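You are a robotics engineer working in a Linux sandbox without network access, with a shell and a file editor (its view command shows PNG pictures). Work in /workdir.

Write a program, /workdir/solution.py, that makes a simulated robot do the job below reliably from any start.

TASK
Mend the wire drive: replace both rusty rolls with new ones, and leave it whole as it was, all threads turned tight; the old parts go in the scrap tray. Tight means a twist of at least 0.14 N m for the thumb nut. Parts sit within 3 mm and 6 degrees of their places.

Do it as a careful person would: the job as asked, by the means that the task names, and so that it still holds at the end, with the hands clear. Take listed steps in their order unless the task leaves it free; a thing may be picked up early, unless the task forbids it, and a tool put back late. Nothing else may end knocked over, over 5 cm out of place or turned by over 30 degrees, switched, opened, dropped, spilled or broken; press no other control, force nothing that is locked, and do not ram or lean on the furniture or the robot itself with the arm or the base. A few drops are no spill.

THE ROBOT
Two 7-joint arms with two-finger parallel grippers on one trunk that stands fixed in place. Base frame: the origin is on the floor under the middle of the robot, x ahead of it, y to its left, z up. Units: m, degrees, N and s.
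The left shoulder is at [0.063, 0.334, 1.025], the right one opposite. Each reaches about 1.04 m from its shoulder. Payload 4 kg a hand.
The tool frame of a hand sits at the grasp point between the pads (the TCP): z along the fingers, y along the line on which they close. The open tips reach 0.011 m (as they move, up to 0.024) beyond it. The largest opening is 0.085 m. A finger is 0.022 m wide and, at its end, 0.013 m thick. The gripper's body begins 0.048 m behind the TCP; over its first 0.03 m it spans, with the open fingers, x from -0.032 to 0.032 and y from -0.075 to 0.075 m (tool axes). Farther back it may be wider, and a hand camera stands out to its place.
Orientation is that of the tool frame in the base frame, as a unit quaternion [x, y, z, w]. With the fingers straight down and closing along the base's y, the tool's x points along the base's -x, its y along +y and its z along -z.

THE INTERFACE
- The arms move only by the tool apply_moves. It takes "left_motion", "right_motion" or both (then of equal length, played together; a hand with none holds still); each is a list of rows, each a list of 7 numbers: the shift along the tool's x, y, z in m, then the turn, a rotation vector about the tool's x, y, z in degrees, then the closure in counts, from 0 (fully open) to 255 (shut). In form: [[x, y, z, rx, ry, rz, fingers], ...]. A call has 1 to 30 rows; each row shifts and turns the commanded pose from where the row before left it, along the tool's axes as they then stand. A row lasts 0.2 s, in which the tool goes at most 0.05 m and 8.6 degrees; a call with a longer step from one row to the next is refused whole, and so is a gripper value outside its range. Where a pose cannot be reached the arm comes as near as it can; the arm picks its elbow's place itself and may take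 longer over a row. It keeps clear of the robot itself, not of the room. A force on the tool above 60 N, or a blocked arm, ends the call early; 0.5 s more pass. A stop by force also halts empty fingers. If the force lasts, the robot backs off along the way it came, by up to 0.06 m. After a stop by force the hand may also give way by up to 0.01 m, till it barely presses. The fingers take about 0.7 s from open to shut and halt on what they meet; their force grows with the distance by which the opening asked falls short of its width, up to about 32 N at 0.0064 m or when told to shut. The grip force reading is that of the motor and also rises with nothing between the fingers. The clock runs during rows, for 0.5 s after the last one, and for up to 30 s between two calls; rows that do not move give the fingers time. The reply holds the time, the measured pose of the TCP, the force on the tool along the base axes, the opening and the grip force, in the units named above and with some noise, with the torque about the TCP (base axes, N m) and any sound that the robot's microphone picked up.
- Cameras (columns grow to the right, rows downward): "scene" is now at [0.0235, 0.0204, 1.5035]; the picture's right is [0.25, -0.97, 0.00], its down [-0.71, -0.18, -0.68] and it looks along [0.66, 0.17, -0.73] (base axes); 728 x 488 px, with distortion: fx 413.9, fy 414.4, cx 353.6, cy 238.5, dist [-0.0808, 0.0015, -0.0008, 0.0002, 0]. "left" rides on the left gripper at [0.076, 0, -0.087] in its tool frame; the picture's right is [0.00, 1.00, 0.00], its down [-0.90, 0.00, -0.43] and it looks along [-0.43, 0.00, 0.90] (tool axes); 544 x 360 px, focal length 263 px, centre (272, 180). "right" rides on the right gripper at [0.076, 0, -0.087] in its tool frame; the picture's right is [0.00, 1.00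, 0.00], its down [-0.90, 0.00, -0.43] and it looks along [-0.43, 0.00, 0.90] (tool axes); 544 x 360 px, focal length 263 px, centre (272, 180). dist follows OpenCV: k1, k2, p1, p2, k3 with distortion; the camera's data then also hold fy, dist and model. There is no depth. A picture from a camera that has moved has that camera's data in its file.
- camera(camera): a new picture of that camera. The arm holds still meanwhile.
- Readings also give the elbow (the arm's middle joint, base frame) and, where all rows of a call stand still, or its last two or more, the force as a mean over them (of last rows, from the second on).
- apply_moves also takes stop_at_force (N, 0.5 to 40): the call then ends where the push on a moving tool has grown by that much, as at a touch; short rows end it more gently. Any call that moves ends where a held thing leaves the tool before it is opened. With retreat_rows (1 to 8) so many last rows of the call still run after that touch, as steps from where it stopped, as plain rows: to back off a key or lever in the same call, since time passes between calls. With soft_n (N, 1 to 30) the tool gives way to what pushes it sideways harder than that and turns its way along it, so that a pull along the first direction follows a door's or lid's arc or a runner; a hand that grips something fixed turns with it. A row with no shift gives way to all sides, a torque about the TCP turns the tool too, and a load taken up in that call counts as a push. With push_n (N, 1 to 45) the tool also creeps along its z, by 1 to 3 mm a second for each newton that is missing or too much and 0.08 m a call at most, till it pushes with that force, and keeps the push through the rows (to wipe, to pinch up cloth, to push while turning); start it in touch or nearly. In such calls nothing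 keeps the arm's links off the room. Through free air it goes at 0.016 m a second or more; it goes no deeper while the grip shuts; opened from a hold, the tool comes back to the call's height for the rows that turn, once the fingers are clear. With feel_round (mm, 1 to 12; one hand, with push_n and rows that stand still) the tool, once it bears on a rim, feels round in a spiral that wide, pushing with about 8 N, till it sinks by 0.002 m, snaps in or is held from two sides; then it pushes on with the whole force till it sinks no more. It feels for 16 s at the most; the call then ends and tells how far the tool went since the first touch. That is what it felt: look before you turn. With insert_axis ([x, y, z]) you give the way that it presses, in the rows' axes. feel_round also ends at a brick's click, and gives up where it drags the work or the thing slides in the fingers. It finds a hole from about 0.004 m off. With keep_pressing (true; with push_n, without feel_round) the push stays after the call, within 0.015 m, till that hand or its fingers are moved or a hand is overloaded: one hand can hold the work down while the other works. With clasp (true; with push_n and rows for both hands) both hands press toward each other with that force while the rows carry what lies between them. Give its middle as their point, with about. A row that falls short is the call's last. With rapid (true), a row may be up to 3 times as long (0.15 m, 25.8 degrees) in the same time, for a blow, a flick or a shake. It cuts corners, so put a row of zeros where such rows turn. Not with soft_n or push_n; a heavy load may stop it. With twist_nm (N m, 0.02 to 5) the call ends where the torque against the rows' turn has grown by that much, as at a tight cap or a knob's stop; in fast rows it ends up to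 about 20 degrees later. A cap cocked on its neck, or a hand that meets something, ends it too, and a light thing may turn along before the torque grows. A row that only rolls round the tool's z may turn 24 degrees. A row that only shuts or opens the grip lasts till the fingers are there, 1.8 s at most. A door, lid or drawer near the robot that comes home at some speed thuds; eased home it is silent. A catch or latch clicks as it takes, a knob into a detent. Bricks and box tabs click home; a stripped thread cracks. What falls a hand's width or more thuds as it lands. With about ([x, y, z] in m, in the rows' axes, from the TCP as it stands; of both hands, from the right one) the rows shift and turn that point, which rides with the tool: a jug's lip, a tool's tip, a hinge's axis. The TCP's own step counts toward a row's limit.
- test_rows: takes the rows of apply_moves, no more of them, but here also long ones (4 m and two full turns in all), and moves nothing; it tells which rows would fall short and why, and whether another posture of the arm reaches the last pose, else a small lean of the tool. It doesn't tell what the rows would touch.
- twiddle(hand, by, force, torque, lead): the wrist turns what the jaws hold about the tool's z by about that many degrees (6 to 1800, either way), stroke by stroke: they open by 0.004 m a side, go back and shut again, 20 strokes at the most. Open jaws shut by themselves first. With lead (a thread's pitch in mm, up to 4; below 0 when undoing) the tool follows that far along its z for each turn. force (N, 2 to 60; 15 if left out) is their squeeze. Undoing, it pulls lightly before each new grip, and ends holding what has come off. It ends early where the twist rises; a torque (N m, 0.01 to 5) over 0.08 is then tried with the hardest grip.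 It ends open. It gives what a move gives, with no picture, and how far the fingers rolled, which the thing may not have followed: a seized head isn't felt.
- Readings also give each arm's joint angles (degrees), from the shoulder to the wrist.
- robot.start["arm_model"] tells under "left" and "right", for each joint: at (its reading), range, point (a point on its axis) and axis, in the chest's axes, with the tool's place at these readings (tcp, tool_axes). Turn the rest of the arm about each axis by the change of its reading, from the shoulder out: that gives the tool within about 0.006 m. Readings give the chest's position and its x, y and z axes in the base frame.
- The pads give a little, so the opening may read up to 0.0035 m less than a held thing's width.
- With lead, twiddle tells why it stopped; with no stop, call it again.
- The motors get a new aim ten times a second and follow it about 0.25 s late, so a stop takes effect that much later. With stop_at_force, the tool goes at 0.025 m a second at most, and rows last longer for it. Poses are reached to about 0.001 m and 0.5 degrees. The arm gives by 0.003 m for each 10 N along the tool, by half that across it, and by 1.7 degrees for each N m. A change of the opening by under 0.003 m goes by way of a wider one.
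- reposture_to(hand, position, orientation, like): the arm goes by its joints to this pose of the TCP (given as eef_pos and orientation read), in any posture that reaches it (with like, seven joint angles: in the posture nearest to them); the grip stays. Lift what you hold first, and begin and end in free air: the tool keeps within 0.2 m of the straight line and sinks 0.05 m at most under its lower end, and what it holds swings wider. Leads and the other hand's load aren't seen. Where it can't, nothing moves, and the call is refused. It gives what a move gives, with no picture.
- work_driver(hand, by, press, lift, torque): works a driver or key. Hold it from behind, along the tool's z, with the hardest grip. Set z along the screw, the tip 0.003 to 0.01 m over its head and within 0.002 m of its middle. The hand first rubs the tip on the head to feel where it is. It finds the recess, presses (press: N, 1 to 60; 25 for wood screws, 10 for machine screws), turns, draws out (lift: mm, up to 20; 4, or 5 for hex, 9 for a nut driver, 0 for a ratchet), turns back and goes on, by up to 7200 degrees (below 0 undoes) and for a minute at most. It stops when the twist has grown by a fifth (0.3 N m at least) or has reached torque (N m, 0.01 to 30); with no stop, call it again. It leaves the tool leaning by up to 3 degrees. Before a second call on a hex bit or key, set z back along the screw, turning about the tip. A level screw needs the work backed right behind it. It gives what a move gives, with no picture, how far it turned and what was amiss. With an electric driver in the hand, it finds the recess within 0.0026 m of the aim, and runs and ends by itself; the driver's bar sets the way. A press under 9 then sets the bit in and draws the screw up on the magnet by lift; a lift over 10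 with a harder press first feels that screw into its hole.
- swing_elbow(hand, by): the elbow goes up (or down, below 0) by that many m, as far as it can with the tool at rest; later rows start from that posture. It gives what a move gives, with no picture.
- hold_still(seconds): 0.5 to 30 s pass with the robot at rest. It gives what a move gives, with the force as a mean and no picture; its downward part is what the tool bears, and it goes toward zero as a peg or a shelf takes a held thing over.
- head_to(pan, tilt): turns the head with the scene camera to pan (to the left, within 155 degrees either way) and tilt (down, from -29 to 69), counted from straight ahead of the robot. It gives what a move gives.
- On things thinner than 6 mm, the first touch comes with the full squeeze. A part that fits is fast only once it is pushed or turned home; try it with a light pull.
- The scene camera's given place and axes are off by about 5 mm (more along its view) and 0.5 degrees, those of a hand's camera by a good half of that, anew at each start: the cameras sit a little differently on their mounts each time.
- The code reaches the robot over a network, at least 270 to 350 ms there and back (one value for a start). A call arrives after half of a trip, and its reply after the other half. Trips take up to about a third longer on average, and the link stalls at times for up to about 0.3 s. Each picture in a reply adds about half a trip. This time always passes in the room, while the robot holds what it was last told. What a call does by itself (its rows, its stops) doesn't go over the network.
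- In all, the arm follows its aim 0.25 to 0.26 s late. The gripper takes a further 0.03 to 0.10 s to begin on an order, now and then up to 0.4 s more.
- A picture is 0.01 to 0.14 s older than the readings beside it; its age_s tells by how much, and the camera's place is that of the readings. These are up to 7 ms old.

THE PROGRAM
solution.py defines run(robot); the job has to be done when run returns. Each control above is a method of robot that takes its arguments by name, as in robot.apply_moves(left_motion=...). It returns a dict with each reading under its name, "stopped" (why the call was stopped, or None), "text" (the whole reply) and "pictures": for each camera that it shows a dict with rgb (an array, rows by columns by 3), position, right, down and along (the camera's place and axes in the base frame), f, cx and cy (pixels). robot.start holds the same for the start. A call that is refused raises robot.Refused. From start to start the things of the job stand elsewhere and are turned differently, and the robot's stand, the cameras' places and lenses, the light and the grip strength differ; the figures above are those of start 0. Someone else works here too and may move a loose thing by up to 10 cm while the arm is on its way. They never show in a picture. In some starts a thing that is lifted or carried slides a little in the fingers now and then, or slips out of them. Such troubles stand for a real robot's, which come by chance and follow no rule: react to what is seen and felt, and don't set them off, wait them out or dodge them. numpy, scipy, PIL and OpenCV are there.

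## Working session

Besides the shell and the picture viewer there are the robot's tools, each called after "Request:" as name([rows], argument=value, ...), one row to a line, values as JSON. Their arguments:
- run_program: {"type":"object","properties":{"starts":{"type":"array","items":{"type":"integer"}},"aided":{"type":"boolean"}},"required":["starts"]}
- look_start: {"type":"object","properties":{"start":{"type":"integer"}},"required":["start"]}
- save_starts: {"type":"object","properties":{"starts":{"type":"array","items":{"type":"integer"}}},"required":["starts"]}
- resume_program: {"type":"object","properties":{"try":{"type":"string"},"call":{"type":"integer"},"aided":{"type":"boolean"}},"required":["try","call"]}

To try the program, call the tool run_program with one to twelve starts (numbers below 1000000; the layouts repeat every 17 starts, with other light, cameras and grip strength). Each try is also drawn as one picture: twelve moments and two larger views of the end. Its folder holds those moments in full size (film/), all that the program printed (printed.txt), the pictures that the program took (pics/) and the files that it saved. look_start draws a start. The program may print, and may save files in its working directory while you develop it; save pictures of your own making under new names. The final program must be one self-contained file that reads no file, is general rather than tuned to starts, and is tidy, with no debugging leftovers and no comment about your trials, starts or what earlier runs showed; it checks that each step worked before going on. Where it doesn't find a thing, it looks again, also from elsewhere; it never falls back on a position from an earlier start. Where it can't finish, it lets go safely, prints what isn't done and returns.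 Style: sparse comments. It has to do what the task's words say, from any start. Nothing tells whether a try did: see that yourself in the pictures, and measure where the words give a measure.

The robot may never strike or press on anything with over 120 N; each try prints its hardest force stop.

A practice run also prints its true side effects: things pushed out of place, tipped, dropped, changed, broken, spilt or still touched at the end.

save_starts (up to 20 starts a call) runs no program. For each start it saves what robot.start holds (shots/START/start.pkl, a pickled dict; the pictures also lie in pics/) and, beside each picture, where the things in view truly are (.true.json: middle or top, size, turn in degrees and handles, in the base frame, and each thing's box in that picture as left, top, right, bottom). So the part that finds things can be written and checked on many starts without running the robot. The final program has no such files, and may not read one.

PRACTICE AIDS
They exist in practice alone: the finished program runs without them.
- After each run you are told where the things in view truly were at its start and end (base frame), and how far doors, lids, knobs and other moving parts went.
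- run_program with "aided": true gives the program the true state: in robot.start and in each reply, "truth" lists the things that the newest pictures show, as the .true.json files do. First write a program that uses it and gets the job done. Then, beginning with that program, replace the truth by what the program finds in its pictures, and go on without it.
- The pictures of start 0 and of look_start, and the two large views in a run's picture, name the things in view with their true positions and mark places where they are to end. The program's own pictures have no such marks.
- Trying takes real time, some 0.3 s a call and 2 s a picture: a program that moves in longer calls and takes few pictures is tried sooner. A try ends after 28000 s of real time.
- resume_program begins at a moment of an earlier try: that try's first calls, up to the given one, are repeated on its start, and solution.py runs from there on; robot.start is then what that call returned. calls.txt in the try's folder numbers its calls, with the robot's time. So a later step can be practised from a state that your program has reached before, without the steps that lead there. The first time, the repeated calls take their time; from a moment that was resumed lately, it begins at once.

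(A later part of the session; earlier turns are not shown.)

View /workdir/tmp/m.png

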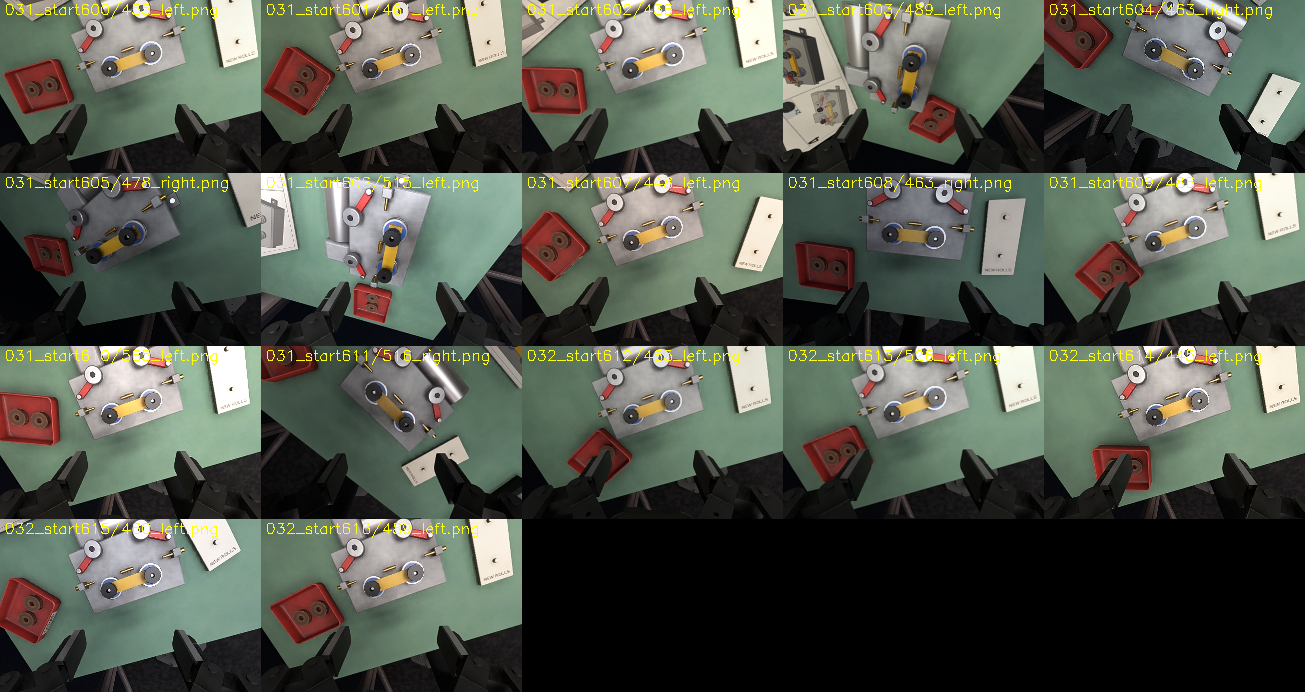

